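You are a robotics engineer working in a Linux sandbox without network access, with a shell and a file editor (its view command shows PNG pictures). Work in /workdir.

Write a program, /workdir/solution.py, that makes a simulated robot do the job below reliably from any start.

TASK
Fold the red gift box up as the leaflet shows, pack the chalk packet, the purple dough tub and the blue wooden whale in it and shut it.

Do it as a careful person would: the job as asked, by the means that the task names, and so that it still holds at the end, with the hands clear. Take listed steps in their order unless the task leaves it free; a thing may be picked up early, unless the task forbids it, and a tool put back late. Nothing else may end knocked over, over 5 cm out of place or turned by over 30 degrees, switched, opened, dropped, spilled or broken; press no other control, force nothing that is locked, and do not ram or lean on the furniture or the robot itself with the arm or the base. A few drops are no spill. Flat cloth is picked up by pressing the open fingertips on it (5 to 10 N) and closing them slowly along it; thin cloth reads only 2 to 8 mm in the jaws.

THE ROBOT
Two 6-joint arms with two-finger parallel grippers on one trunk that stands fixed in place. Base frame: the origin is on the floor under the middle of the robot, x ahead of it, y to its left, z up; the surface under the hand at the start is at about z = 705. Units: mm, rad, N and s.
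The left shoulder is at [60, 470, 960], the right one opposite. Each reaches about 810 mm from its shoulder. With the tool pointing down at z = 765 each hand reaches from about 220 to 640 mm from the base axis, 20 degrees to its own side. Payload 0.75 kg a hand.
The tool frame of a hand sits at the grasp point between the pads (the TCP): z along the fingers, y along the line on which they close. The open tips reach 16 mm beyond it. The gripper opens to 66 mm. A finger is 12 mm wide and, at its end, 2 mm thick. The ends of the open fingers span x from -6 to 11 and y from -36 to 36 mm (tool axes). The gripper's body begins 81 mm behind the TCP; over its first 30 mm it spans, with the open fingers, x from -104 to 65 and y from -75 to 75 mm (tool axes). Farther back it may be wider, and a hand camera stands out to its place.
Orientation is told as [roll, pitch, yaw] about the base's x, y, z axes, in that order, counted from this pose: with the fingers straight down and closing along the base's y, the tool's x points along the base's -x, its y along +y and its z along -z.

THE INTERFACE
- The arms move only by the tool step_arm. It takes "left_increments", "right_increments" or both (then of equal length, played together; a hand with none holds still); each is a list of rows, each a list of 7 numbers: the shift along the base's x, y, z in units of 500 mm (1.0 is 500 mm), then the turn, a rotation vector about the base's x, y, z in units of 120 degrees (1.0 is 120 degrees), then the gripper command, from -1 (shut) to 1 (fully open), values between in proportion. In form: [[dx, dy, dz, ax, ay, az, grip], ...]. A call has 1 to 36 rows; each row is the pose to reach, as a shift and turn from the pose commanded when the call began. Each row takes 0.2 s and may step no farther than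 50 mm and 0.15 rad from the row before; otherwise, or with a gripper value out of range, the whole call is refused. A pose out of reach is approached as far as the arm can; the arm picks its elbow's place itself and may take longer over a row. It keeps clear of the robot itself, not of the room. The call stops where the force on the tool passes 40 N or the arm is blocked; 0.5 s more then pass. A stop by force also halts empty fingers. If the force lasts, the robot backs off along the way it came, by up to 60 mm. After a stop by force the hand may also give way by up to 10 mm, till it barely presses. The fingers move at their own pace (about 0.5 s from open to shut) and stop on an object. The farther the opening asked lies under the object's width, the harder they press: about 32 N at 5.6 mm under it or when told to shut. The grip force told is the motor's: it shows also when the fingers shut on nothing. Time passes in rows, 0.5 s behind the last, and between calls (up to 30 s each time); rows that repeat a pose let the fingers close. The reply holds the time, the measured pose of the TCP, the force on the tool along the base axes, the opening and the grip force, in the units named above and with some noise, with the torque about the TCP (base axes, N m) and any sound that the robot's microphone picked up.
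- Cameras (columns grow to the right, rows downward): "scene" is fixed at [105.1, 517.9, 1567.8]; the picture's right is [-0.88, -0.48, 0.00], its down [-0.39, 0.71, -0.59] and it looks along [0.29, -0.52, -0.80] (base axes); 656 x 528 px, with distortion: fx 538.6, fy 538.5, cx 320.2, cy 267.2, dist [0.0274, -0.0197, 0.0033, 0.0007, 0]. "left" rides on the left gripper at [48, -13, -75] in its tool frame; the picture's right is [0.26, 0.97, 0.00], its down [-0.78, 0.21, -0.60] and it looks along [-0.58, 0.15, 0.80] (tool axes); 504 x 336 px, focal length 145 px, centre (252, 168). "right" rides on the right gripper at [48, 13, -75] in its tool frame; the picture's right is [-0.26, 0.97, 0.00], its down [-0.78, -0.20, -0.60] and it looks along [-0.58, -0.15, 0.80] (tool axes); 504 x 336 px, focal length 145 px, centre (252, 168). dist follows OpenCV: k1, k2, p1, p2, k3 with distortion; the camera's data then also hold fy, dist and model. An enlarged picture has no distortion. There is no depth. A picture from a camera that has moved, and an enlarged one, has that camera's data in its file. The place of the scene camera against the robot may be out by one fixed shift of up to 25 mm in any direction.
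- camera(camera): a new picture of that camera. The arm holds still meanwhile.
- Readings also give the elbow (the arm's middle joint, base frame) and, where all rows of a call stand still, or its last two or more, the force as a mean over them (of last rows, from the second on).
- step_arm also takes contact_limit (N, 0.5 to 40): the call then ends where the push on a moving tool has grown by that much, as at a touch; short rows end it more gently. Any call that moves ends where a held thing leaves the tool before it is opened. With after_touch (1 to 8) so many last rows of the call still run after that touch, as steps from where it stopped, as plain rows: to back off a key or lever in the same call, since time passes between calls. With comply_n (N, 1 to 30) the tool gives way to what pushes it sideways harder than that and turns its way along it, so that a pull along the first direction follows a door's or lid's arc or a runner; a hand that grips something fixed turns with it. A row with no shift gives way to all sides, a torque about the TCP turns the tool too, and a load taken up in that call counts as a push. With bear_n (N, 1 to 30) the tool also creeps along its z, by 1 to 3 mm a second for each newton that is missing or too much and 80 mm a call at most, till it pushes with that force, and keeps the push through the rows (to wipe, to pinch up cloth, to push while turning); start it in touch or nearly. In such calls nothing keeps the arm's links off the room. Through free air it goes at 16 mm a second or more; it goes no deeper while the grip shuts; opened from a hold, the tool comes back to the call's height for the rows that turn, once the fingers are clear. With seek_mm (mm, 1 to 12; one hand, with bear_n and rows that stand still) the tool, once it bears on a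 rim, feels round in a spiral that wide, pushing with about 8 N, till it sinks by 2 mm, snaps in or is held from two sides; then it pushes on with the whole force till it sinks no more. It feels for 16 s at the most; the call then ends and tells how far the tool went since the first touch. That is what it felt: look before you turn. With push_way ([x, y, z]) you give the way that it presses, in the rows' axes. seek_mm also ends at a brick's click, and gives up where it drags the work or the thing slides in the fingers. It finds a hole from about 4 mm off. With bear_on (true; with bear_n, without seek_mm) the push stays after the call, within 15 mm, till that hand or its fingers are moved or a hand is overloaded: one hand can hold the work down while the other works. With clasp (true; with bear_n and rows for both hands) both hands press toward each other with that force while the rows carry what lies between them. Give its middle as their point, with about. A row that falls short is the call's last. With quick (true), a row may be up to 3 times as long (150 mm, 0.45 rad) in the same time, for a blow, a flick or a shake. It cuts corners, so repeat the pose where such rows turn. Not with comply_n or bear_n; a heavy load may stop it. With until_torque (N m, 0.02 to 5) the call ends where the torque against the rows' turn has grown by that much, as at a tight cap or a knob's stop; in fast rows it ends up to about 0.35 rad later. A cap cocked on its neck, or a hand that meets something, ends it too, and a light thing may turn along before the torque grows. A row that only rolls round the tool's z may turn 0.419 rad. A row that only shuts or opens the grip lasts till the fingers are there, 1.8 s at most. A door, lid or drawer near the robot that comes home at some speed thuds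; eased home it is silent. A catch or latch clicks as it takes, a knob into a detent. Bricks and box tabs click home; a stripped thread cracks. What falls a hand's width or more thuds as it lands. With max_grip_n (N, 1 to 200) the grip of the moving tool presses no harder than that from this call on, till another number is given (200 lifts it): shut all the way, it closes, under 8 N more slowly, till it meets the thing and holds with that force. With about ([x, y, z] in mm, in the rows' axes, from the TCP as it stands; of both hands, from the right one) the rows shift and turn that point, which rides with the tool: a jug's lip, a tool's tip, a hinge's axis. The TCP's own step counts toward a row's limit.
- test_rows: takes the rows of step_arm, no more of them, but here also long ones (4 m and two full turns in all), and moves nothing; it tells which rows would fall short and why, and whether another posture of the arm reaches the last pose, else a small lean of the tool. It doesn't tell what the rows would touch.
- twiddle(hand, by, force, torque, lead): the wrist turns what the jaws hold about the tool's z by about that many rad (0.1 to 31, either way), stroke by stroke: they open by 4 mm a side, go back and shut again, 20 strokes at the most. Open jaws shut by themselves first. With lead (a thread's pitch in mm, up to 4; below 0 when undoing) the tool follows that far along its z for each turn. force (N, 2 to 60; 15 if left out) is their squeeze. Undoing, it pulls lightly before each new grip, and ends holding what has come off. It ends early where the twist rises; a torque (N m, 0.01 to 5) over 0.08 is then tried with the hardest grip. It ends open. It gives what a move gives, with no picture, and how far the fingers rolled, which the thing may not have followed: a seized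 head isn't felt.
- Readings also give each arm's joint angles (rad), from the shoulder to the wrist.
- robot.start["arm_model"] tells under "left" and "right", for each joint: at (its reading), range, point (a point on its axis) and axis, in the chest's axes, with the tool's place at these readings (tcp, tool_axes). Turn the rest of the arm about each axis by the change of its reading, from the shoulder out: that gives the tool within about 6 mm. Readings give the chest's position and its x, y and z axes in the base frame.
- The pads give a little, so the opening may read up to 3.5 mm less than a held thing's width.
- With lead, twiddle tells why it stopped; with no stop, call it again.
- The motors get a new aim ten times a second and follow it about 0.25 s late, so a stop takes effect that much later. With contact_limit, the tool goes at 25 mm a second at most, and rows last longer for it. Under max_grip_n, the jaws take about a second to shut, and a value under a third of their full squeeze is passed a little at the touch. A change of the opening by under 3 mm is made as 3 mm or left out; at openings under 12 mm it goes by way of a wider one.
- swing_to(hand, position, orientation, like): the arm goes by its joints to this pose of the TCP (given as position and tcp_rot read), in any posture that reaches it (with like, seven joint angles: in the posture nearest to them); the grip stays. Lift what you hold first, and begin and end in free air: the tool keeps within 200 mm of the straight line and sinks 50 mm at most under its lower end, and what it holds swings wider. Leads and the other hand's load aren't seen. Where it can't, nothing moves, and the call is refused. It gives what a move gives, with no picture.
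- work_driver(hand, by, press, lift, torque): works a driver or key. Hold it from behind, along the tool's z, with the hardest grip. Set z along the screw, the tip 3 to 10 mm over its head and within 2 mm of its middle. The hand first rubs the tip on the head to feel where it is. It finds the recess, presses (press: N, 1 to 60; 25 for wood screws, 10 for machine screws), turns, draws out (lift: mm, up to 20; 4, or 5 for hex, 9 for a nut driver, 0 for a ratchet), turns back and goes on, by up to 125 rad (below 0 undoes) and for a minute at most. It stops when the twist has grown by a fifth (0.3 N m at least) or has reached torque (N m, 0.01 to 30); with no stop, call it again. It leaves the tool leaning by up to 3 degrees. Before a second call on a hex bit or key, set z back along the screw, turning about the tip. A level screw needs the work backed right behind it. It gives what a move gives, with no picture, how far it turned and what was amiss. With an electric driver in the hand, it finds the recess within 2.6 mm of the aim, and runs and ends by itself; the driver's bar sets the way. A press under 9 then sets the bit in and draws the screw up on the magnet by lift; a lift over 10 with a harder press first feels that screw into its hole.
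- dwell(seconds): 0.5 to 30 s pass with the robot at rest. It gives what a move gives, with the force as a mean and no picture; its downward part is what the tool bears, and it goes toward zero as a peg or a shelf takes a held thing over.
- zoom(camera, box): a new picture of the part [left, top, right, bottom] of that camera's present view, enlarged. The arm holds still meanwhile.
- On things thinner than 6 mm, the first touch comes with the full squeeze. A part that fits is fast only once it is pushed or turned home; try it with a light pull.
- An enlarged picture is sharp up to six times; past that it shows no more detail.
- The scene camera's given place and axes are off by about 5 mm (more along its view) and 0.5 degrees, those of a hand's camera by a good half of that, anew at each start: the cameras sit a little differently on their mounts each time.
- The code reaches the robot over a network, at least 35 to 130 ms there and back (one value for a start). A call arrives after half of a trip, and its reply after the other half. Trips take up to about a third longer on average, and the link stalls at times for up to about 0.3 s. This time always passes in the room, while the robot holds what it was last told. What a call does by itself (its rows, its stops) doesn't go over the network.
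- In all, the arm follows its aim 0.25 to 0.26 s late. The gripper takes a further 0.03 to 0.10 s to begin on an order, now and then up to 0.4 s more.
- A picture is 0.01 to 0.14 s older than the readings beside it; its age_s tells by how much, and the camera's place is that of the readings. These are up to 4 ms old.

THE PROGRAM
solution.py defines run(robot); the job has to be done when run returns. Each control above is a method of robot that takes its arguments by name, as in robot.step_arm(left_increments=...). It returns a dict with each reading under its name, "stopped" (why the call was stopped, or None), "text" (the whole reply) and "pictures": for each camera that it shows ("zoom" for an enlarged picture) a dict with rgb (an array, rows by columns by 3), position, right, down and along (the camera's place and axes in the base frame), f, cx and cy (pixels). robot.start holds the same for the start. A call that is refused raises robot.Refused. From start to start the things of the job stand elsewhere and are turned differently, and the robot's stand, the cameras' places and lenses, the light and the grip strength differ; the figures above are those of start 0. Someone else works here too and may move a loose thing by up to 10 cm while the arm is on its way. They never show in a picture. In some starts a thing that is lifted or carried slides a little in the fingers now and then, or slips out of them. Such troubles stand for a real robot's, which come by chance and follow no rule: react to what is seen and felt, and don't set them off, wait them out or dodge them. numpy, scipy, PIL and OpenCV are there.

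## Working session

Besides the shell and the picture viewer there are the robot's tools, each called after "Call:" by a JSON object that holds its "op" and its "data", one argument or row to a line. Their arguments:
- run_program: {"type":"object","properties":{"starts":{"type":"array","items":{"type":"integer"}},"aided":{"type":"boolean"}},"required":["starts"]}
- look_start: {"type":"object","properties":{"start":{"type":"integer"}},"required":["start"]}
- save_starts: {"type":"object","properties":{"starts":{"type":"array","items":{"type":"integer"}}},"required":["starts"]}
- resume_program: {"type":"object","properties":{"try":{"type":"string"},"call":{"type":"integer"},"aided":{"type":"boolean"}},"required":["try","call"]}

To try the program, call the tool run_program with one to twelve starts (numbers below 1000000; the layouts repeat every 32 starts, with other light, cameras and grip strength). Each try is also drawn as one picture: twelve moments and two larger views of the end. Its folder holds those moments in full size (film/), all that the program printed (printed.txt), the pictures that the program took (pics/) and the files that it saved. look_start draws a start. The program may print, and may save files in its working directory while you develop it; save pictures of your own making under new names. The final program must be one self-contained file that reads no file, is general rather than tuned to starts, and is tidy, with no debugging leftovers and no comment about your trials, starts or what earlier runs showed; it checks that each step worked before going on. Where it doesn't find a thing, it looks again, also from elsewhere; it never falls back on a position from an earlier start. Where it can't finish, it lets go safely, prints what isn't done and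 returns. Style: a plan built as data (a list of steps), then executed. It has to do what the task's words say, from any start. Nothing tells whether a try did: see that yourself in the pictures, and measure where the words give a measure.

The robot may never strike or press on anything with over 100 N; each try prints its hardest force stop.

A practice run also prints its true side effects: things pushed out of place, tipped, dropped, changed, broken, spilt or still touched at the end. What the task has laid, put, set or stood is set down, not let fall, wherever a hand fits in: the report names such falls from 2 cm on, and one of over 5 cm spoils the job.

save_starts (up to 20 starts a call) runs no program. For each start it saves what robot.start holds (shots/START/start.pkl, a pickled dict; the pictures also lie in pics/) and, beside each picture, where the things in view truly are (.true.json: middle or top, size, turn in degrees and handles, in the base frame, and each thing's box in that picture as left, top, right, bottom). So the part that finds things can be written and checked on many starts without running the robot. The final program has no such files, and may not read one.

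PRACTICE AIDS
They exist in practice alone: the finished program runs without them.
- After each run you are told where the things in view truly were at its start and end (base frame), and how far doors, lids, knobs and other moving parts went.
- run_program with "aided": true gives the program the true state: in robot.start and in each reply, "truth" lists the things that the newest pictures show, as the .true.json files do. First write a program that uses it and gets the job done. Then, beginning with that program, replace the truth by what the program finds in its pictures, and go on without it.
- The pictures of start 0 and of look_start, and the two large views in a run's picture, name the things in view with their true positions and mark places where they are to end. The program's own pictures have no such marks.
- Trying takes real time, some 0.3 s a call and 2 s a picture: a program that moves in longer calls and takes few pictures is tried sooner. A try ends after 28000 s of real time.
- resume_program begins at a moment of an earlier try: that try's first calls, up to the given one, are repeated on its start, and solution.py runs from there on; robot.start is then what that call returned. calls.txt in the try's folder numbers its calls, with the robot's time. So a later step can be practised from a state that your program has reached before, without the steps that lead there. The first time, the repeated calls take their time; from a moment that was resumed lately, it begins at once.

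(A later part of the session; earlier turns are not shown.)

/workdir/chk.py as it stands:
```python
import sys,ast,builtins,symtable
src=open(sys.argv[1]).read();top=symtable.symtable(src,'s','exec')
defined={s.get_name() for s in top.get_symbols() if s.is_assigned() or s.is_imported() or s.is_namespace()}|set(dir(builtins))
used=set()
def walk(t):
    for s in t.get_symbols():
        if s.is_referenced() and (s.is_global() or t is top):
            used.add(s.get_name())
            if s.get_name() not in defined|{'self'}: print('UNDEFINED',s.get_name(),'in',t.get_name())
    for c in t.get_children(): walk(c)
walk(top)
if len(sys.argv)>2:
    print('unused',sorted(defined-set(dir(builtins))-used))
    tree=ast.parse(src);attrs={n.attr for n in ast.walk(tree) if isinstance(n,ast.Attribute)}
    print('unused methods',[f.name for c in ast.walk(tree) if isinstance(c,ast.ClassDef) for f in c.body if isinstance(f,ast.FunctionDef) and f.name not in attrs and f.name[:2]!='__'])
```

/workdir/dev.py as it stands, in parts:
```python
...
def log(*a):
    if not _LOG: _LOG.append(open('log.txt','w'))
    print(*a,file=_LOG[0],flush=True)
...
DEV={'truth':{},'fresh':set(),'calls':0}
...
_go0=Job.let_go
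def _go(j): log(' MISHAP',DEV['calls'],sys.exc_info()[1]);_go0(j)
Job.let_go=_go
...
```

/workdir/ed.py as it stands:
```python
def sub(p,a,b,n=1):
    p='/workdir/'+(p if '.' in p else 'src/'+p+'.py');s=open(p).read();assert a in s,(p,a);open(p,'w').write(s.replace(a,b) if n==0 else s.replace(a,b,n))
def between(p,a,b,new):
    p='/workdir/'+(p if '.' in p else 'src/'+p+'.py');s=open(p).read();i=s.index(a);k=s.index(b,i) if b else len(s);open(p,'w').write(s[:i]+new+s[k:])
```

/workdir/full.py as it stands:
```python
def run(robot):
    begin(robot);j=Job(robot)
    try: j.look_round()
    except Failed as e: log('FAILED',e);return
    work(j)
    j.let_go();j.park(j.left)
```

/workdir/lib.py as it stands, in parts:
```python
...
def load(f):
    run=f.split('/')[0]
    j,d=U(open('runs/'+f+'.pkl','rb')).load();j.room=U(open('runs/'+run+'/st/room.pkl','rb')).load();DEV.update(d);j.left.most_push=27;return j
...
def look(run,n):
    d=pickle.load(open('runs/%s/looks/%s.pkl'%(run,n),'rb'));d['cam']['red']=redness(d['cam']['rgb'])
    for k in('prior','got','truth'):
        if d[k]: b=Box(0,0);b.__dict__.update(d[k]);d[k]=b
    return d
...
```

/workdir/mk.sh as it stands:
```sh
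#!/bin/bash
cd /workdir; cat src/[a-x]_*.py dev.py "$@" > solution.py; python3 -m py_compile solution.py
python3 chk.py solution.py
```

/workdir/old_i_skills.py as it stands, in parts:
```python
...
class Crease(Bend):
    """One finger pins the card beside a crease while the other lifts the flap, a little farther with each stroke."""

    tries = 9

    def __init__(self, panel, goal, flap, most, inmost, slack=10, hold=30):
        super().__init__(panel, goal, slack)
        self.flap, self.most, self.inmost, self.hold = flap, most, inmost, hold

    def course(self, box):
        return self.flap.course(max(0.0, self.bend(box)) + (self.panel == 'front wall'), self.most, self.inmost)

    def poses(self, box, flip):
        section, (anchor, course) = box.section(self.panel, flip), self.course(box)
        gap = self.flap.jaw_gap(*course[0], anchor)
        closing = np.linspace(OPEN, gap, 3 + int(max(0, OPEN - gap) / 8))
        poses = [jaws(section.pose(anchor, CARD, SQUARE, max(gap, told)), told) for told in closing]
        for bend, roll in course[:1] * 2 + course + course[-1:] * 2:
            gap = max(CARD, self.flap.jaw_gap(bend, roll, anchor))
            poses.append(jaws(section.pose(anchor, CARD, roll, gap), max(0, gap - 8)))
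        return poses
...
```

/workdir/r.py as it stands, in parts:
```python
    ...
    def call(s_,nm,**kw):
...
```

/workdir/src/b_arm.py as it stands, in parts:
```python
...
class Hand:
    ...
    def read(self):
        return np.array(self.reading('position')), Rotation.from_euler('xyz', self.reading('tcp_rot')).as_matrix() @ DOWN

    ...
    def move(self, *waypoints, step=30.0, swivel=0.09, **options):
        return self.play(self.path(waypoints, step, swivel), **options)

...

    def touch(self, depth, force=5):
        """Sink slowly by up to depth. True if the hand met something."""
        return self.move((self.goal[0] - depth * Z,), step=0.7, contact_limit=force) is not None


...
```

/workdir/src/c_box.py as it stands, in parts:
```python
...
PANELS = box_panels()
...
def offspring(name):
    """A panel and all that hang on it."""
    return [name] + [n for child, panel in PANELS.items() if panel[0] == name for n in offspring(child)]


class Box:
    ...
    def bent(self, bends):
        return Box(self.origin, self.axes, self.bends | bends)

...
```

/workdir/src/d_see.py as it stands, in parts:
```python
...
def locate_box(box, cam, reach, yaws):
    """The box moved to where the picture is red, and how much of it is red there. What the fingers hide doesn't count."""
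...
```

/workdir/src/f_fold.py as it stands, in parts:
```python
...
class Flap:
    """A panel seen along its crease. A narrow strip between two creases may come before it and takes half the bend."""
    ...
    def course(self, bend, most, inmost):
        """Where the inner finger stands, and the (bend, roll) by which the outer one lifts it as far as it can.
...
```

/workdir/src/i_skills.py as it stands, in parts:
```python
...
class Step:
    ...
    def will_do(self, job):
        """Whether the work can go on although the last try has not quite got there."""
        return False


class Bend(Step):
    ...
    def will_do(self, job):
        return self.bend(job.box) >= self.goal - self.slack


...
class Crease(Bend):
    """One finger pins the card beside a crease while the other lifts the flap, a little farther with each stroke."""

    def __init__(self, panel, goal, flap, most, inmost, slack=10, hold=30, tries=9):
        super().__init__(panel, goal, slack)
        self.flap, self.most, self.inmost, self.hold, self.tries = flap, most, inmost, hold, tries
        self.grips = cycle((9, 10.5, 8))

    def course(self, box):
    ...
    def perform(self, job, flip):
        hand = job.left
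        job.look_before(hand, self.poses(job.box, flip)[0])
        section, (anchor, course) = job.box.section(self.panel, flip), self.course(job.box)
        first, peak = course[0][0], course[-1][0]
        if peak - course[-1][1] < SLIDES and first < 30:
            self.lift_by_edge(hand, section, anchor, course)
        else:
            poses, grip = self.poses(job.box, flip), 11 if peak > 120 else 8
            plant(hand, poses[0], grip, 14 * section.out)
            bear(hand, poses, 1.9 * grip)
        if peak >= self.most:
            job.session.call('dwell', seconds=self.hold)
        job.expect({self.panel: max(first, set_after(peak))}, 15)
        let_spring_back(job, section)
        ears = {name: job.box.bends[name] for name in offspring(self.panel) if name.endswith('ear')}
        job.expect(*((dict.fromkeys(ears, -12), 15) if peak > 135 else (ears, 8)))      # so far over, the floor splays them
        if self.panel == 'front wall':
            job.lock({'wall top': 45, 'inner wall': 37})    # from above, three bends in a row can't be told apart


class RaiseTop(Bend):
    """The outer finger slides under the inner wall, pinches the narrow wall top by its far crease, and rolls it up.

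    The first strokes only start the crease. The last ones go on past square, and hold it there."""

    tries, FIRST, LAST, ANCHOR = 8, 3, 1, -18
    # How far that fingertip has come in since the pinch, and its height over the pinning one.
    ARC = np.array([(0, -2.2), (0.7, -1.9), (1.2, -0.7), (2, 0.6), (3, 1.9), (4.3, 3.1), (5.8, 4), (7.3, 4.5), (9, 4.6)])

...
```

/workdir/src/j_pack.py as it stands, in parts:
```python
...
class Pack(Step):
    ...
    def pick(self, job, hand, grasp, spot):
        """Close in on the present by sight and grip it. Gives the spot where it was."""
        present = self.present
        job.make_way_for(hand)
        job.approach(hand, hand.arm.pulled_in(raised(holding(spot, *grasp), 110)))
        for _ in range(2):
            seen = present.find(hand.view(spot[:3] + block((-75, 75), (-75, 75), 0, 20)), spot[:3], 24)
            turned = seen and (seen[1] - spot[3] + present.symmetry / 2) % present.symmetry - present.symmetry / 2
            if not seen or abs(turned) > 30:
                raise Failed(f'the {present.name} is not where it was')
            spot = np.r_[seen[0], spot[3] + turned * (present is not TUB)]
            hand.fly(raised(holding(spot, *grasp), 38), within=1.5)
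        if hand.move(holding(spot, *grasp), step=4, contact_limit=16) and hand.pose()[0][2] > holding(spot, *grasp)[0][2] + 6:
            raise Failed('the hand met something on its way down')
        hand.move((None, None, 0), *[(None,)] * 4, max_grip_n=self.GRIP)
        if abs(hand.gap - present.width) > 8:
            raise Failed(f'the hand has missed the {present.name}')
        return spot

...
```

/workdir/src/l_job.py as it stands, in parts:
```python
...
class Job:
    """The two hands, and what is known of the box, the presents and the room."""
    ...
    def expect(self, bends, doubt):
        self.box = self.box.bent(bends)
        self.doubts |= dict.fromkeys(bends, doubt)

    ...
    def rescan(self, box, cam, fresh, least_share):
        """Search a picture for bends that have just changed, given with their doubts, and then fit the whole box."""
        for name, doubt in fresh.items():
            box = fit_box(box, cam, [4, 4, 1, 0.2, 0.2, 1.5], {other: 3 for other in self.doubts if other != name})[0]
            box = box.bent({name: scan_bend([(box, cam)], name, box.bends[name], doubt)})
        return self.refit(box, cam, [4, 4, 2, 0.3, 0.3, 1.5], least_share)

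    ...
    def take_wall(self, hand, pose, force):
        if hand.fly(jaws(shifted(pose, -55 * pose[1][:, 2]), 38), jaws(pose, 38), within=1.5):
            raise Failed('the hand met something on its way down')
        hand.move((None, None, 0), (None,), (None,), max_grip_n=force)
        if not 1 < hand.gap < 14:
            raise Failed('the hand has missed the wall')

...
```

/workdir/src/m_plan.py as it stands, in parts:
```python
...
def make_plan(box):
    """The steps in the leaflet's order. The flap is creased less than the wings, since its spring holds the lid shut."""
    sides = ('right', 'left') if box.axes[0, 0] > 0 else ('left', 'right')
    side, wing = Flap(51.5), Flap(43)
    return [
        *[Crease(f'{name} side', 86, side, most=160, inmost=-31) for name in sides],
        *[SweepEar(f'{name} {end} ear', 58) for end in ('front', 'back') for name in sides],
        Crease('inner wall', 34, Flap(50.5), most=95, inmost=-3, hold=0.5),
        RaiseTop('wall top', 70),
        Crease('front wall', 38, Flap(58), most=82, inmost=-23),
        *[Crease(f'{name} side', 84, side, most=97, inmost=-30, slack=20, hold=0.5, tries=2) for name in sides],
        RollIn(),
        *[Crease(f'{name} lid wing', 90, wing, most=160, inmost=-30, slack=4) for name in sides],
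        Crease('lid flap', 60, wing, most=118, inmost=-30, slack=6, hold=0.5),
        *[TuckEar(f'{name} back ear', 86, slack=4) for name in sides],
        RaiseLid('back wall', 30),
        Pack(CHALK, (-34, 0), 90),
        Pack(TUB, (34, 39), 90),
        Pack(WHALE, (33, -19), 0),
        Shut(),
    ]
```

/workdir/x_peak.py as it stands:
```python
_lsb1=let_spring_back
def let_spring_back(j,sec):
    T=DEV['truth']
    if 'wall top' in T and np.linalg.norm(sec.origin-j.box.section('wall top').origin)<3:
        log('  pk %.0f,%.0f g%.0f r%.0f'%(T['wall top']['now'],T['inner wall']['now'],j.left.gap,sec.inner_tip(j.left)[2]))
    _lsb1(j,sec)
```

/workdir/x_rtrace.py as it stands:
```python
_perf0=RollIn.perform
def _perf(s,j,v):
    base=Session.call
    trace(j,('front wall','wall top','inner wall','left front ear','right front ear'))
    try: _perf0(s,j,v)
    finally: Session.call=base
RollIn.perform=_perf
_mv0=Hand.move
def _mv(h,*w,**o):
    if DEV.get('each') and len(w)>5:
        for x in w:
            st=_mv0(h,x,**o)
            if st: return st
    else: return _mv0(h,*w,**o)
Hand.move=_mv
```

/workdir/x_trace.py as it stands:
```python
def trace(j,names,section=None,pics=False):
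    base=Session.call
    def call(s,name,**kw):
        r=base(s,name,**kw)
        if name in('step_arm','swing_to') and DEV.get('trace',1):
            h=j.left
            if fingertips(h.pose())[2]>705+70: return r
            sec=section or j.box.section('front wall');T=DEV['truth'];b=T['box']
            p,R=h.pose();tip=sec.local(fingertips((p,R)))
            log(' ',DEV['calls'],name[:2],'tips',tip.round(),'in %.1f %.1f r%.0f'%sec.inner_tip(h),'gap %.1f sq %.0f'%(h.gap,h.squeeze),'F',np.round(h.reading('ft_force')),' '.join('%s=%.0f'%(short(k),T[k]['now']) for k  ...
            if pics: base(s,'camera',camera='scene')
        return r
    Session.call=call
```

View /workdir/v.png

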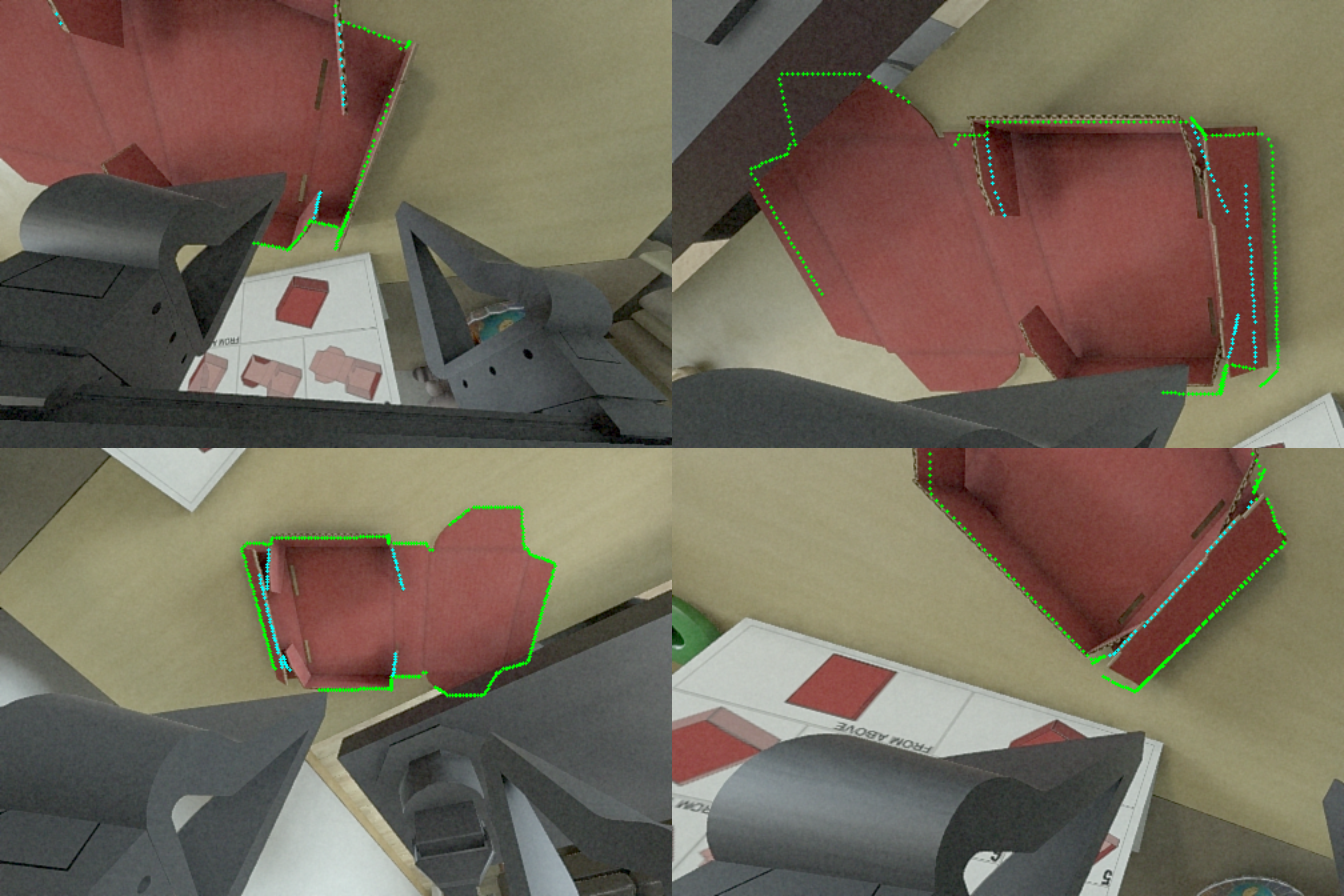

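```bash
cd /workdir; cat > t.py <<'E'
exec(open('lib.py').read())
import glob
Job.refit=_refit0
j=load('146_start18/st/71')
errs={}
for run in sorted(glob.glob('runs/14[569]_*')):
    L=open(run+'/log.txt').read();m=re.search(r'mark (\d+) 8 .*?mark (\d+) 9 ',L,re.S)
    if not m: continue
    a,b=int(m[1]),int(m[2]);run=run.split('/')[1];est=None;out=[]
    for f in sorted(glob.glob('runs/%s/looks/[0-9]*.pkl'%run)):
        n=int(f.split('/')[-1][:-4])
        if not a<n<=b: continue
        d=look(run,'%03d'%n)
        if est is None: est=d['prior'].bends;out.append('est %.0f,%.0f'%(est['wall top'],est['inner wall']))
        if d['kind']!='S' or d['doubts'].get('front wall',0)<10: continue
        T=d['truth'].bends;row=[]
        for k,(wt,iw,loose) in enumerate([(45,37,{}),(est['wall top']+3,est['inner wall'],{}),(est['wall top']+3,est['inner wall'],{'wall top':6}),(58,37,{'wall top':8}),(58,37,{})]):
            j.box=d['prior'].bent({'wall top':wt,'inner wall':iw});j.doubts=d['doubts']|loose
            bb=locate_box(j.box,d['cam'],40,j.box.yaw+np.arange(-10,11,5))[0]
            ok=j.rescan(bb,d['cam'],{'front wall':15},0.5);e=j.box.bends['front wall']-T['front wall'];row.append('%+.0f(%.2f)'%(e,DEV['share']))
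            if 'front wall' in d['fresh']: errs.setdefault(k,[]).append(e)
        out.append('\n   %d T %.0f,%.0f,%.0f%s: '%(n,T['front wall'],T['wall top'],T['inner wall'],'' if 'front wall' in d['fresh'] else '?')+' '.join(row))
    print(run,*out)
for k,e in errs.items(): print(k,np.mean(e).round(1),np.std(e).round(1),np.abs(e).max().round())
E
python3 t.py
```

```text
145_start13 est 53,46 
   467 T 22,61,39: +4(0.85) -1(0.95) +2(0.95) -1(0.95) +3(0.96) 
   488 T 29,60,39: +6(0.88) +1(0.97) +2(0.98) +1(0.98) +3(0.98) 
   502 T 46,52,39: +1(0.97) +0(0.94) +0(0.98) +0(0.98) -1(0.97)
145_start20 est 49,48 
   439 T 20,58,42: +2(0.87) +0(0.95) +0(0.95) -3(0.94) +1(0.95) 
   457 T 47,53,39: -2(0.92) -0(0.97) -1(0.95) -1(0.94) -0(0.98)
145_start34 est 63,54 
   441 T 22,51,64: +0(0.84) -3(0.98) -3(0.98) -5(0.98) -0(0.89) 
   460 T 44,42,52: -4(0.30) -4(0.26) -4(0.26) -4(0.30) -4(0.29) 
   463 T 44,42,52?: -4(0.16) -4(0.14) -4(0.14) -4(0.34) -4(0.25)
145_start5 est 61,41 
   467 T 25,70,32: +3(0.86) -1(0.96) -1(0.96) -1(0.98) +1(0.93) 
   481 T 45,56,32: +0(0.98) +0(0.89) +0(0.91) -1(0.97) +0(0.94)
145_start8 est 51,45 
   425 T 20,55,43: +3(0.92) -1(0.98) +0(0.98) -2(0.98) +1(0.98) 
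   446 T 41,55,37: +1(0.92) +0(0.96) +1(0.96) +1(0.96) -2(0.95)
146_start10 est 60,40 
   506 T 24,64,31: +3(0.90) -1(0.94) +0(0.98) +0(0.98) +0(0.98) 
   525 T 30,63,31: +2(0.89) -2(0.96) +0(0.97) +0(0.97) +0(0.97) 
   542 T 47,54,31: +1(0.99) +1(0.93) +1(0.97) -0(0.99) +0(0.98)
146_start13 est 47,55 
   597 T 18,62,45: +4(0.90) +2(0.98) +1(0.98) -3(0.98) +1(0.92) 
   616 T 34,59,40: +3(0.90) +1(0.97) +1(0.95) +1(0.96) +1(0.96) 
   630 T 48,51,40: +0(0.92) +2(0.92) +1(0.97) +1(0.95) +2(0.95)
146_start8 est 62,35 
   429 T 16,66,38: +6(0.88) +2(0.95) -0(0.95) -0(0.96) +4(0.95) 
   451 T 48,56,33: +0(0.94) +1(0.97) +1(0.98) +0(0.94) +1(0.98)
149_start14 est 58,36 
   632 T 17,62,33: +5(0.89) -1(0.96) -0(0.95) +0(0.97) -0(0.95) 
   651 T 35,62,27: +2(0.96) -4(0.97) -1(0.98) -1(0.98) -3(0.97) 
   665 T 47,50,27: -4(0.99) -1(0.94) -1(0.96) -2(0.99) -1(0.94)
149_start18 est 55,44 
   440 T 23,64,39: +3(0.85) +1(0.94) -0(0.97) -1(0.97) +2(0.94) 
   461 T 41,56,37: -0(0.89) +0(0.93) -0(0.97) -0(0.97) -1(0.96)
149_start2 est 58,37 
   465 T 17,66,32: +3(0.85) -0(0.95) +0(0.94) -0(0.95) +2(0.95) 
   483 T 34,65,28: +0(0.87) -4(0.98) -1(0.98) -1(0.98) -2(0.98) 
   497 T 47,55,28: -1(0.98) -1(0.95) -1(0.97) -1(0.98) -1(0.97)
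149_start23 est 55,42 
   421 T 23,67,32: +5(0.89) +2(0.93) +2(0.91) +1(0.94) +3(0.93) 
   443 T 44,61,32: +0(0.92) +1(0.98) +0(0.95) +0(0.95) +1(0.98)
149_start28 est 56,43 
   518 T 24,66,39: +2(0.75) +1(0.84) -2(0.84) -2(0.84) +0(0.77) 
   521 T 24,66,39?: +19(0.88) +2(0.87) -1(0.87) +0(0.88) +8(0.88)
149_start31 est 56,42 
   443 T 22,65,34: +4(0.89) -0(0.96) +1(0.96) -0(0.96) +2(0.96) 
   461 T 34,59,33: +2(0.91) -0(0.91) +1(0.97) +1(0.97) -0(0.96) 
   477 T 48,54,33: +1(0.98) +1(0.98) +0(0.99) +0(0.99) +1(0.98)
0 1.7 2.3 6.0
1 -0.3 1.6 4.0
2 0.0 1.3 4.0
3 -0.6 1.5 5.0
4 0.4 1.8 4.0
```

```bash
cd /workdir; for s in 14 2 31 23 18; do sed -n '/mark [0-9]* 11 /,/mark [0-9]* 12 /p' runs/149_start$s/log.txt | grep -v '^ *[Sl] ' | grep -v 'left the tool' | sed 's/st tips \[[^]]*\]//; s/  */ /g' | cut -c1-140 | awk '/try/{n=0} n++<6' | head -13 | grep -v mark; echo; done
```

```text
 try (1, 210, 30) ease 0.6
 735 in -51.6 28.3 r3 gap 66.0 sq 0 F [ 1. 2. -1.] fw=77 wt=50 iw=27 lfe=86 rfe=88 @402,320,707 t0 
 736 in -53.5 79.0 r-34 gap 66.0 sq 0 F [-0. 4. 2.] fw=90 wt=50 iw=27 lfe=103 rfe=92 @402,319,711 t3 
 737 in -18.2 24.5 r8 gap 22.8 sq 4 F [-0. 1. 1.] fw=90 wt=97 iw=61 lfe=90 rfe=91 @402,319,706 t0 STOP
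 738 in -18.1 24.6 r8 gap 22.8 sq 4 F [-1. 0. 1.] fw=90 wt=97 iw=61 lfe=90 rfe=90 @402,319,707 t0 
 739 in -16.8 25.6 r6 gap 19.8 sq 22 F [1. 1. 5.] fw=89 wt=92 iw=69 lfe=90 rfe=90 @403,318,706 t0 
 try (1, 210, 30) ease 0.6
 770 in -64.5 33.0 r1 gap 66.0 sq 0 F [ 2. 4. -0.] fw=90 wt=60 iw=44 lfe=94 rfe=91 @404,317,707 t0 
 771 in -54.9 78.1 r-34 gap 66.0 sq 0 F [-2. 4. 0.] fw=90 wt=60 iw=44 lfe=94 rfe=92 @404,317,710 t3 
 772 in -20.7 22.3 r8 gap 24.1 sq 2 F [-1. 1. 5.] fw=90 wt=96 iw=61 lfe=90 rfe=90 @404,316,706 t0 
 773 in -20.6 21.8 r8 gap 23.8 sq 1 F [-0. -0. 3.] fw=90 wt=96 iw=62 lfe=90 rfe=90 @404,316,706 t0 
 774 in -16.4 23.0 r6 gap 16.8 sq 22 F [2. 0. 3.] fw=90 wt=79 iw=88 lfe=90 rfe=90 @404,315,706 t0 

 move [475. 376. 158.] [515. 336. 503.] 3
 try (1, 255, 50) ease 0.7
 miss 5
 556 in -57.7 33.9 r2 gap 65.9 sq 0 F [ 4. 1. -0.] fw=80 wt=55 iw=28 lfe=88 rfe=89 @518,330,706 t0 
 557 in -52.5 79.0 r-34 gap 65.9 sq 0 F [-2. 2. 1.] fw=85 wt=55 iw=28 lfe=89 rfe=89 @518,330,710 t2 
 558 in -20.6 23.8 r8 gap 24.0 sq 1 F [-3. 0. 2.] fw=89 wt=96 iw=62 lfe=90 rfe=90 @517,330,707 t0 
 559 in -20.6 23.6 r8 gap 24.0 sq 1 F [-2. 0. 3.] fw=89 wt=97 iw=62 lfe=90 rfe=90 @518,330,706 t0 
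 try (1, 255, 50) ease 0.6
 miss 5
 592 in -65.8 36.2 r1 gap 65.9 sq 0 F [ 6. 2. -1.] fw=89 wt=60 iw=52 lfe=90 rfe=90 @520,333,707 t0 
 593 in -53.4 79.1 r-35 gap 65.9 sq 0 F [-4. 2. 1.] fw=86 wt=60 iw=52 lfe=89 rfe=89 @520,333,709 t2 
 594 in -20.6 23.6 r8 gap 23.2 sq 3 F [-1. 1. 1.] fw=89 wt=86 iw=74 lfe=90 rfe=90 @520,333,706 t0 

 move [494. 665. 9.] [474. 285. 159.] 21
 try (1, 255, 50) ease 1.3
 miss 6
 542 in -62.2 35.3 r1 gap 66.0 sq 0 F [ 4. 1. -1.] fw=82 wt=54 iw=33 lfe=88 rfe=88 @490,296,707 t0 
 543 in -53.6 78.2 r-34 gap 66.0 sq 0 F [-2. 3. 1.] fw=82 wt=54 iw=33 lfe=88 rfe=88 @490,296,709 t2 
 544 in -22.9 23.9 r8 gap 23.1 sq 2 F [-1. -0. 6.] fw=89 wt=96 iw=63 lfe=90 rfe=90 @490,296,706 t0 
 545 in -23.1 23.5 r8 gap 23.3 sq 2 F [-3. 1. 5.] fw=89 wt=96 iw=63 lfe=90 rfe=90 @490,296,706 t0 
 try (1, 255, 50) ease 1.3
 561 in -3.1 65.4 r-0 gap 65.8 sq 0 F [0. 0. 1.] fw=90 wt=82 iw=98 lfe=90 rfe=90 @491,299,707 t0 
 562 in -3.8 53.1 r1 gap 65.3 sq 0 F [-4. -1. 13.] fw=90 wt=86 iw=94 lfe=90 rfe=90 @491,299,707 t0 
 563 in -3.4 51.6 r-0 gap 64.4 sq 0 F [-11. 3. 27.] fw=90 wt=95 iw=84 lfe=90 rfe=90 @493,299,707 t0 

 move [397. 288. 9.] [377. 328. 159.] 11
 try (1, 210, 30) ease 0.7
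 miss 4
 501 in -67.4 35.5 r0 gap 66.0 sq 0 F [ 2. 2. -1.] fw=88 wt=61 iw=32 lfe=90 rfe=90 @379,330,706 t0 
 502 in -56.5 78.4 r-34 gap 66.0 sq 0 F [-2. 3. 0.] fw=86 wt=61 iw=32 lfe=90 rfe=90 @379,330,709 t2 
 503 in -24.7 20.6 r8 gap 24.2 sq 2 F [-3. 0. 8.] fw=89 wt=97 iw=63 lfe=90 rfe=90 @379,330,706 t0 
 504 in -24.7 20.5 r8 gap 24.2 sq 2 F [-2. 0. 4.] fw=89 wt=97 iw=63 lfe=90 rfe=90 @379,330,706 t0 STOP
 try (1, 210, 30) ease 0.6
 521 in -3.3 65.0 r0 gap 66.0 sq 0 F [-0. 0. 1.] fw=90 wt=84 iw=95 lfe=90 rfe=90 @376,332,707 t0 
 522 in -3.1 54.8 r0 gap 66.0 sq 0 F [ 1. -1. 10.] fw=90 wt=86 iw=93 lfe=90 rfe=90 @376,332,707 t0 
 523 in -2.3 53.8 r-0 gap 66.0 sq 0 F [-2. -0. 27.] fw=90 wt=93 iw=86 lfe=90 rfe=90 @376,332,707 t1 

 try (1, 210, 30) ease 1.7
 521 in -59.9 32.9 r2 gap 65.9 sq 1 F [-1. 2. 1.] fw=79 wt=56 iw=37 lfe=88 rfe=89 @401,197,706 t0 
 522 in -56.3 76.6 r-35 gap 65.9 sq 1 F [1. 3. 1.] fw=87 wt=56 iw=37 lfe=92 rfe=89 @401,197,708 t1 
 523 in -24.0 21.1 r8 gap 23.8 sq 1 F [ 1. -1. 3.] fw=89 wt=91 iw=70 lfe=90 rfe=90 @401,197,706 t0 
 524 in -23.8 20.8 r8 gap 23.7 sq 1 F [-0. -2. 3.] fw=89 wt=92 iw=70 lfe=90 rfe=90 @401,197,707 t0 
 525 in -18.5 23.3 r6 gap 16.5 sq 16 F [ 1. -1. -0.] fw=89 wt=78 iw=91 lfe=90 rfe=90 @402,196,707 t0 
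 try (1, 210, 30) ease 1.7
 540 in -3.8 65.3 r0 gap 65.8 sq 0 F [-0. -0. 0.] fw=90 wt=82 iw=98 lfe=90 rfe=90 @399,201,706 t0 
 541 in -3.4 54.4 r0 gap 65.8 sq 0 F [ 0. -1. 11.] fw=90 wt=84 iw=96 lfe=90 rfe=90 @399,201,706 t0 
 542 in -4.6 52.9 r-0 gap 64.5 sq 0 F [-10. 3. 28.] fw=90 wt=92 iw=87 lfe=91 rfe=90 @399,201,706 t0 
```

```bash
cd /workdir; for r in "14 739 748" "2 560 569"; do set -- $r; awk -v a=$2 -v b=$3 '($1>=a&&$1<=b&&$2=="st")||($1=="call"&&$2>=a&&$2<=b)' runs/149_start$1/log.txt | sed 's/st tips \[[^]]*\]//; s/  */ /g' | cut -c1-140; echo; done
```

```text
 739 in -16.8 25.6 r6 gap 19.8 sq 22 F [1. 1. 5.] fw=89 wt=92 iw=69 lfe=90 rfe=90 @403,318,706 t0 
 740 in -16.6 30.1 r3 gap 18.2 sq 17 F [ 1. 0. -3.] fw=89 wt=90 iw=72 lfe=90 rfe=90 @404,317,708 t1 
 741 in -13.5 31.8 r1 gap 17.5 sq 17 F [ 3. -1. -1.] fw=89 wt=90 iw=72 lfe=90 rfe=90 @403,320,709 t2 
 742 in -13.0 27.4 r0 gap 17.2 sq 16 F [-0. -0. 6.] fw=89 wt=90 iw=73 lfe=90 rfe=90 @402,320,706 t0 
 743 in -13.1 26.5 r0 gap 17.5 sq 16 F [-10. 2. 30.] fw=89 wt=90 iw=73 lfe=90 rfe=90 @402,320,706 t0 
 744 in -14.5 22.5 r-0 gap 18.5 sq 19 F [-10. 0. 34.] fw=89 wt=89 iw=74 lfe=90 rfe=90 @403,320,706 t0 
 745 in -15.2 17.3 r-0 gap 19.5 sq 21 F [-12. 1. 36.] fw=89 wt=87 iw=76 lfe=90 rfe=90 @403,320,706 t0 
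 746 in -37.1 5.0 r0 gap 66.0 sq 0 F [ 0. 0. -2.] fw=56 wt=62 iw=44 lfe=86 rfe=87 @402,320,707 t0 

 560 in -18.2 25.0 r6 gap 19.2 sq 19 F [-1. 0. 4.] fw=89 wt=88 iw=76 lfe=90 rfe=90 @516,330,706 t0 
 561 in -15.1 27.0 r3 gap 17.3 sq 18 F [-2. 0. 2.] fw=89 wt=84 iw=81 lfe=90 rfe=90 @516,332,707 t0 
 562 in -11.6 28.7 r1 gap 15.1 sq 18 F [-3. 1. 1.] fw=89 wt=79 iw=89 lfe=90 rfe=90 @517,334,707 t1 
 563 in -11.5 26.8 r0 gap 14.9 sq 19 F [-6. 1. 15.] fw=89 wt=78 iw=90 lfe=90 rfe=90 @516,334,706 t0 
 564 in -9.7 26.2 r0 gap 14.3 sq 18 F [-12. 1. 30.] fw=89 wt=78 iw=92 lfe=90 rfe=90 @518,334,706 t0 
 565 in -9.2 22.9 r0 gap 14.6 sq 19 F [-15. 2. 34.] fw=89 wt=76 iw=93 lfe=90 rfe=90 @519,333,706 t0 
 566 in -9.1 18.2 r1 gap 14.6 sq 18 F [-14. 1. 33.] fw=89 wt=75 iw=96 lfe=90 rfe=90 @520,333,706 t0 
 call 567 step_arm row 2 passed its limit at 40 N 
 567 in -17.9 5.6 r1 gap 42.4 sq 0 F [ 0. -1. 3.] fw=89 wt=75 iw=91 lfe=90 rfe=90 @518,332,707 t0 STOP
```

```bash
cd /workdir; cat > t.py <<'E'
from ed import *
between('i_skills',"        ears = {name: job.box.bends[name] for name in offspring(self.panel) if name.endswith('ear')}","class RaiseTop",'''        for name in (name for name, panel in PANELS.items() if panel[0] == self.panel):
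            if name.endswith('ear') and peak > 135:     # on a side that far over, the floor splays the ears
                job.expect({name: -12}, 15)
            else:
                job.expect({name: job.box.bends[name]}, 8)


''')
sub('i_skills',"""    def __init__(self, panel, goal, flap, most, inmost, slack=10, hold=30, tries=9):
        super().__init__(panel, goal, slack)
        self.flap, self.most, self.inmost, self.hold, self.tries = flap, most, inmost, hold, tries
        self.grips = cycle((9, 10.5, 8))
""","""    tries = 9

    def __init__(self, panel, goal, flap, most, inmost, slack=10, hold=30):
        super().__init__(panel, goal, slack)
        self.flap, self.most, self.inmost, self.hold = flap, most, inmost, hold
        self.grips, self.extra_strokes = cycle((9, 10.5, 8)), 0

    def done(self, job):
        return super().done(job) or self.extra_strokes >= 2 and self.will_do(job)
""")
sub('i_skills',"""        first, peak = course[0][0], course[-1][0]
""","""        first, peak = course[0][0], course[-1][0]
        self.extra_strokes += self.will_do(job)
""")
sub('m_plan',", hold=0.5, tries=2)",", hold=0.5)")
sub('m_plan',"Crease('front wall', 38, Flap(58), most=82, inmost=-23)","Crease('front wall', 39, Flap(58), most=82, inmost=-23, slack=6)")
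sub('b_arm','''    def touch(self, depth, force=5):''','''    def grip(self, force):
        """Shut the jaws with this force, and wait till they rest."""
        self.move((None, None, 0), (None,), (None,), max_grip_n=force)
        before = np.inf
        while before - self.gap > 0.7:
            before = self.gap
            self.session.call('dwell', seconds=0.5)

    def touch(self, depth, force=5):''')
sub('l_job',"        hand.move((None, None, 0), (None,), (None,), max_grip_n=force)\n","        hand.grip(force)\n")
sub('j_pack',"        hand.move((None, None, 0), *[(None,)] * 4, max_grip_n=self.GRIP)\n","        hand.grip(self.GRIP)\n")
sub('dev.py',"log(' MISHAP',DEV['calls'],sys.exc_info()[1]);","log(' MISHAP',DEV['calls'],sys.exc_info()[1],'g%.1f,%.1f'%(j.left.gap,j.right.gap));")
E
python3 t.py; ./mk.sh full.py;  sed -n '/mark 913/,/mark 1027/p' runs/149_start18/log.txt | cut -c1-170 | grep -v '^ *[Sl] '; sed -n '/mark 701/,/mark 811/p' runs/149_start23/log.txt | cut -c1-170| grep -v '^ *[Sl] '; sed -n '/mark 909/,/mark 995/p' runs/146_start10/log.txt | cut -c1-170| grep -v '^ *[Sl] '
```

```text
== mark 913 20 pack the blue wooden whale t1954
 try -1 ease 2.4
  f 918 bww 110 (array([ 239., -251.]), 243) (array([ 3.,  1., 10.]), -116, 0)
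 carry right lean 35 roll -8 [ 239. -251.  710.  243.] [320.   0. 705. 150.]
  f 941 bww 110 (array([321.,   3.]), 147) (array([-4.,  1., 10.]), 149, 0)
 try -1 ease 2.4
  f 949 bww 110 (array([324.,   7.]), 148) (array([-7., -3., 10.]), 149, 0)
 carry left lean 0 roll 0 [324.   7. 705. 148.] [386. 132. 708. 162.]
 MISHAP 965 the hand has missed the blue wooden whale
 try -1 ease 2.4
  f 974 bww 110 (array([325.,   6.]), 147) (array([-8., -2., 10.]), 149, 0)
 carry left lean 0 roll 0 [325.   6. 705. 147.] [386. 133. 708. 162.]
 MISHAP 990 the blue wooden whale has not come along
 try -1 ease 2.4
  f 1000 bww 110 None (array([316.,   3., 715.]), 149, 0)
  f 1003 bww 220 (array([324.,   6.]), 148) (array([-8., -3.,  7.]), 149, 0)
 carry left lean 0 roll 0 [324.   6. 705. 148.] [385. 132. 708. 162.]
  f 1024 bww 110 (array([388., 132.]), 160) (array([-6., -4., 10.]), 161, 0)
== mark 1027 21 shut the lid t2126
== mark 701 18 pack the chalk packet t1732
 move [341. 269. 173.] [361. 209. 353.] 13
 ROOM the hand has missed the wall
 MISHAP 707 the hand has missed the wall
 move [340. 269. 173.] [360. 189. 338.] 12
 try 1 ease 2.5
  f 734 cp 110 (array([467., -89.]), 96) (array([ 3.,  5., 10.]), -84, 0)
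 carry right lean 18 roll 0 [467. -89. 710.  96.] [300.  40. 705.  90.]
  f 760 cp 110 (array([304.,  46.]), 88) (array([ 4., -1., 10.]), -91, 0)
 try 1 ease 2.6
  f 767 cp 110 (array([304.,  46.]), 88) (array([ 4., -1., 10.]), -91, 0)
 carry left lean 0 roll 0 [304.  46. 705.  88.] [330. 202. 708.  68.]
  f 776 cp 24 None (array([260.,  53., 715.]), -92, 0)
 MISHAP 776 the chalk packet is not where it was
 try 1 ease 2.6
  f 785 cp 110 (array([255.,  54.]), 88) (array([ 5., -1., 10.]), -92, 0)
 carry left lean 0 roll 8 [255.  54. 705.  88.] [330. 202. 708.  67.]
  f 808 cp 110 (array([330., 198.]), 67) (array([ 2., -1., 10.]), -112, 0)
== mark 811 19 pack the purple dough tub t1912
== mark 909 20 pack the blue wooden whale t2032
 try -1 ease 2.6
  f 914 bww 110 (array([421., -47.]), 87) (array([-10.,  -2.,  10.]), 88, 0)
 carry right lean 0 roll 0 [421. -47. 710.  87.] [300. -40. 710. 240.]
 MISHAP 924 the hand has missed the blue wooden whale
 try -1 ease 2.6
  f 935 bww 110 (array([421., -48.]), 87) (array([-10.,  -1.,  10.]), 88, 0)
 carry right lean 0 roll 0 [421. -48. 710.  87.] [300. -40. 710. 240.]
  f 958 bww 110 (array([300., -39.]), 242) (array([-8., -2., 10.]), -118, 0)
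 try -1 ease 2.5
  f 967 bww 110 (array([300., -39.]), 242) (array([-8., -2., 10.]), -118, 0)
 carry left lean 0 roll 0 [300. -39. 710. 242.] [407. 179. 708. 163.]
  f 992 bww 110 (array([410., 179.]), 163) (array([-11.,  -3.,  10.]), 164, 0)
== mark 995 21 shut the lid t2174
```

```bash
cd /workdir; ./mk.sh x_trace.py x_rtrace.py x_peak.py full.py; cat > odd.sh <<'E'
#!/bin/bash
# odd.sh RUN : only the steps in which something unusual happened
./brief.sh $1 | sed 's/{off [^}]*} //g; s/{told 0[^}]*} //g; s/ ~//g; s/{pk[^}]*} //g; s/{miss [4-7]} //g; s/\[[0-9]* \[.the left wrist[^]]*\]\] //g; s/{inspect [0-9]* \([0-9.]* [0-9.]*\)[^}]* \(True\|False\)[^}]*}/{insp \1 \2}/g' | awk '/^####/||/ end /||/MISHAP|FAILED|REJ|TILT|thud| N\]|told|False|PRINTED|reach|leant|f-/||gsub(/\|/,"|")>5||gsub(/>/,">")>2' | cut -c1-${2:-300}
E
chmod +x odd.sh
```

```text
(no output)
```

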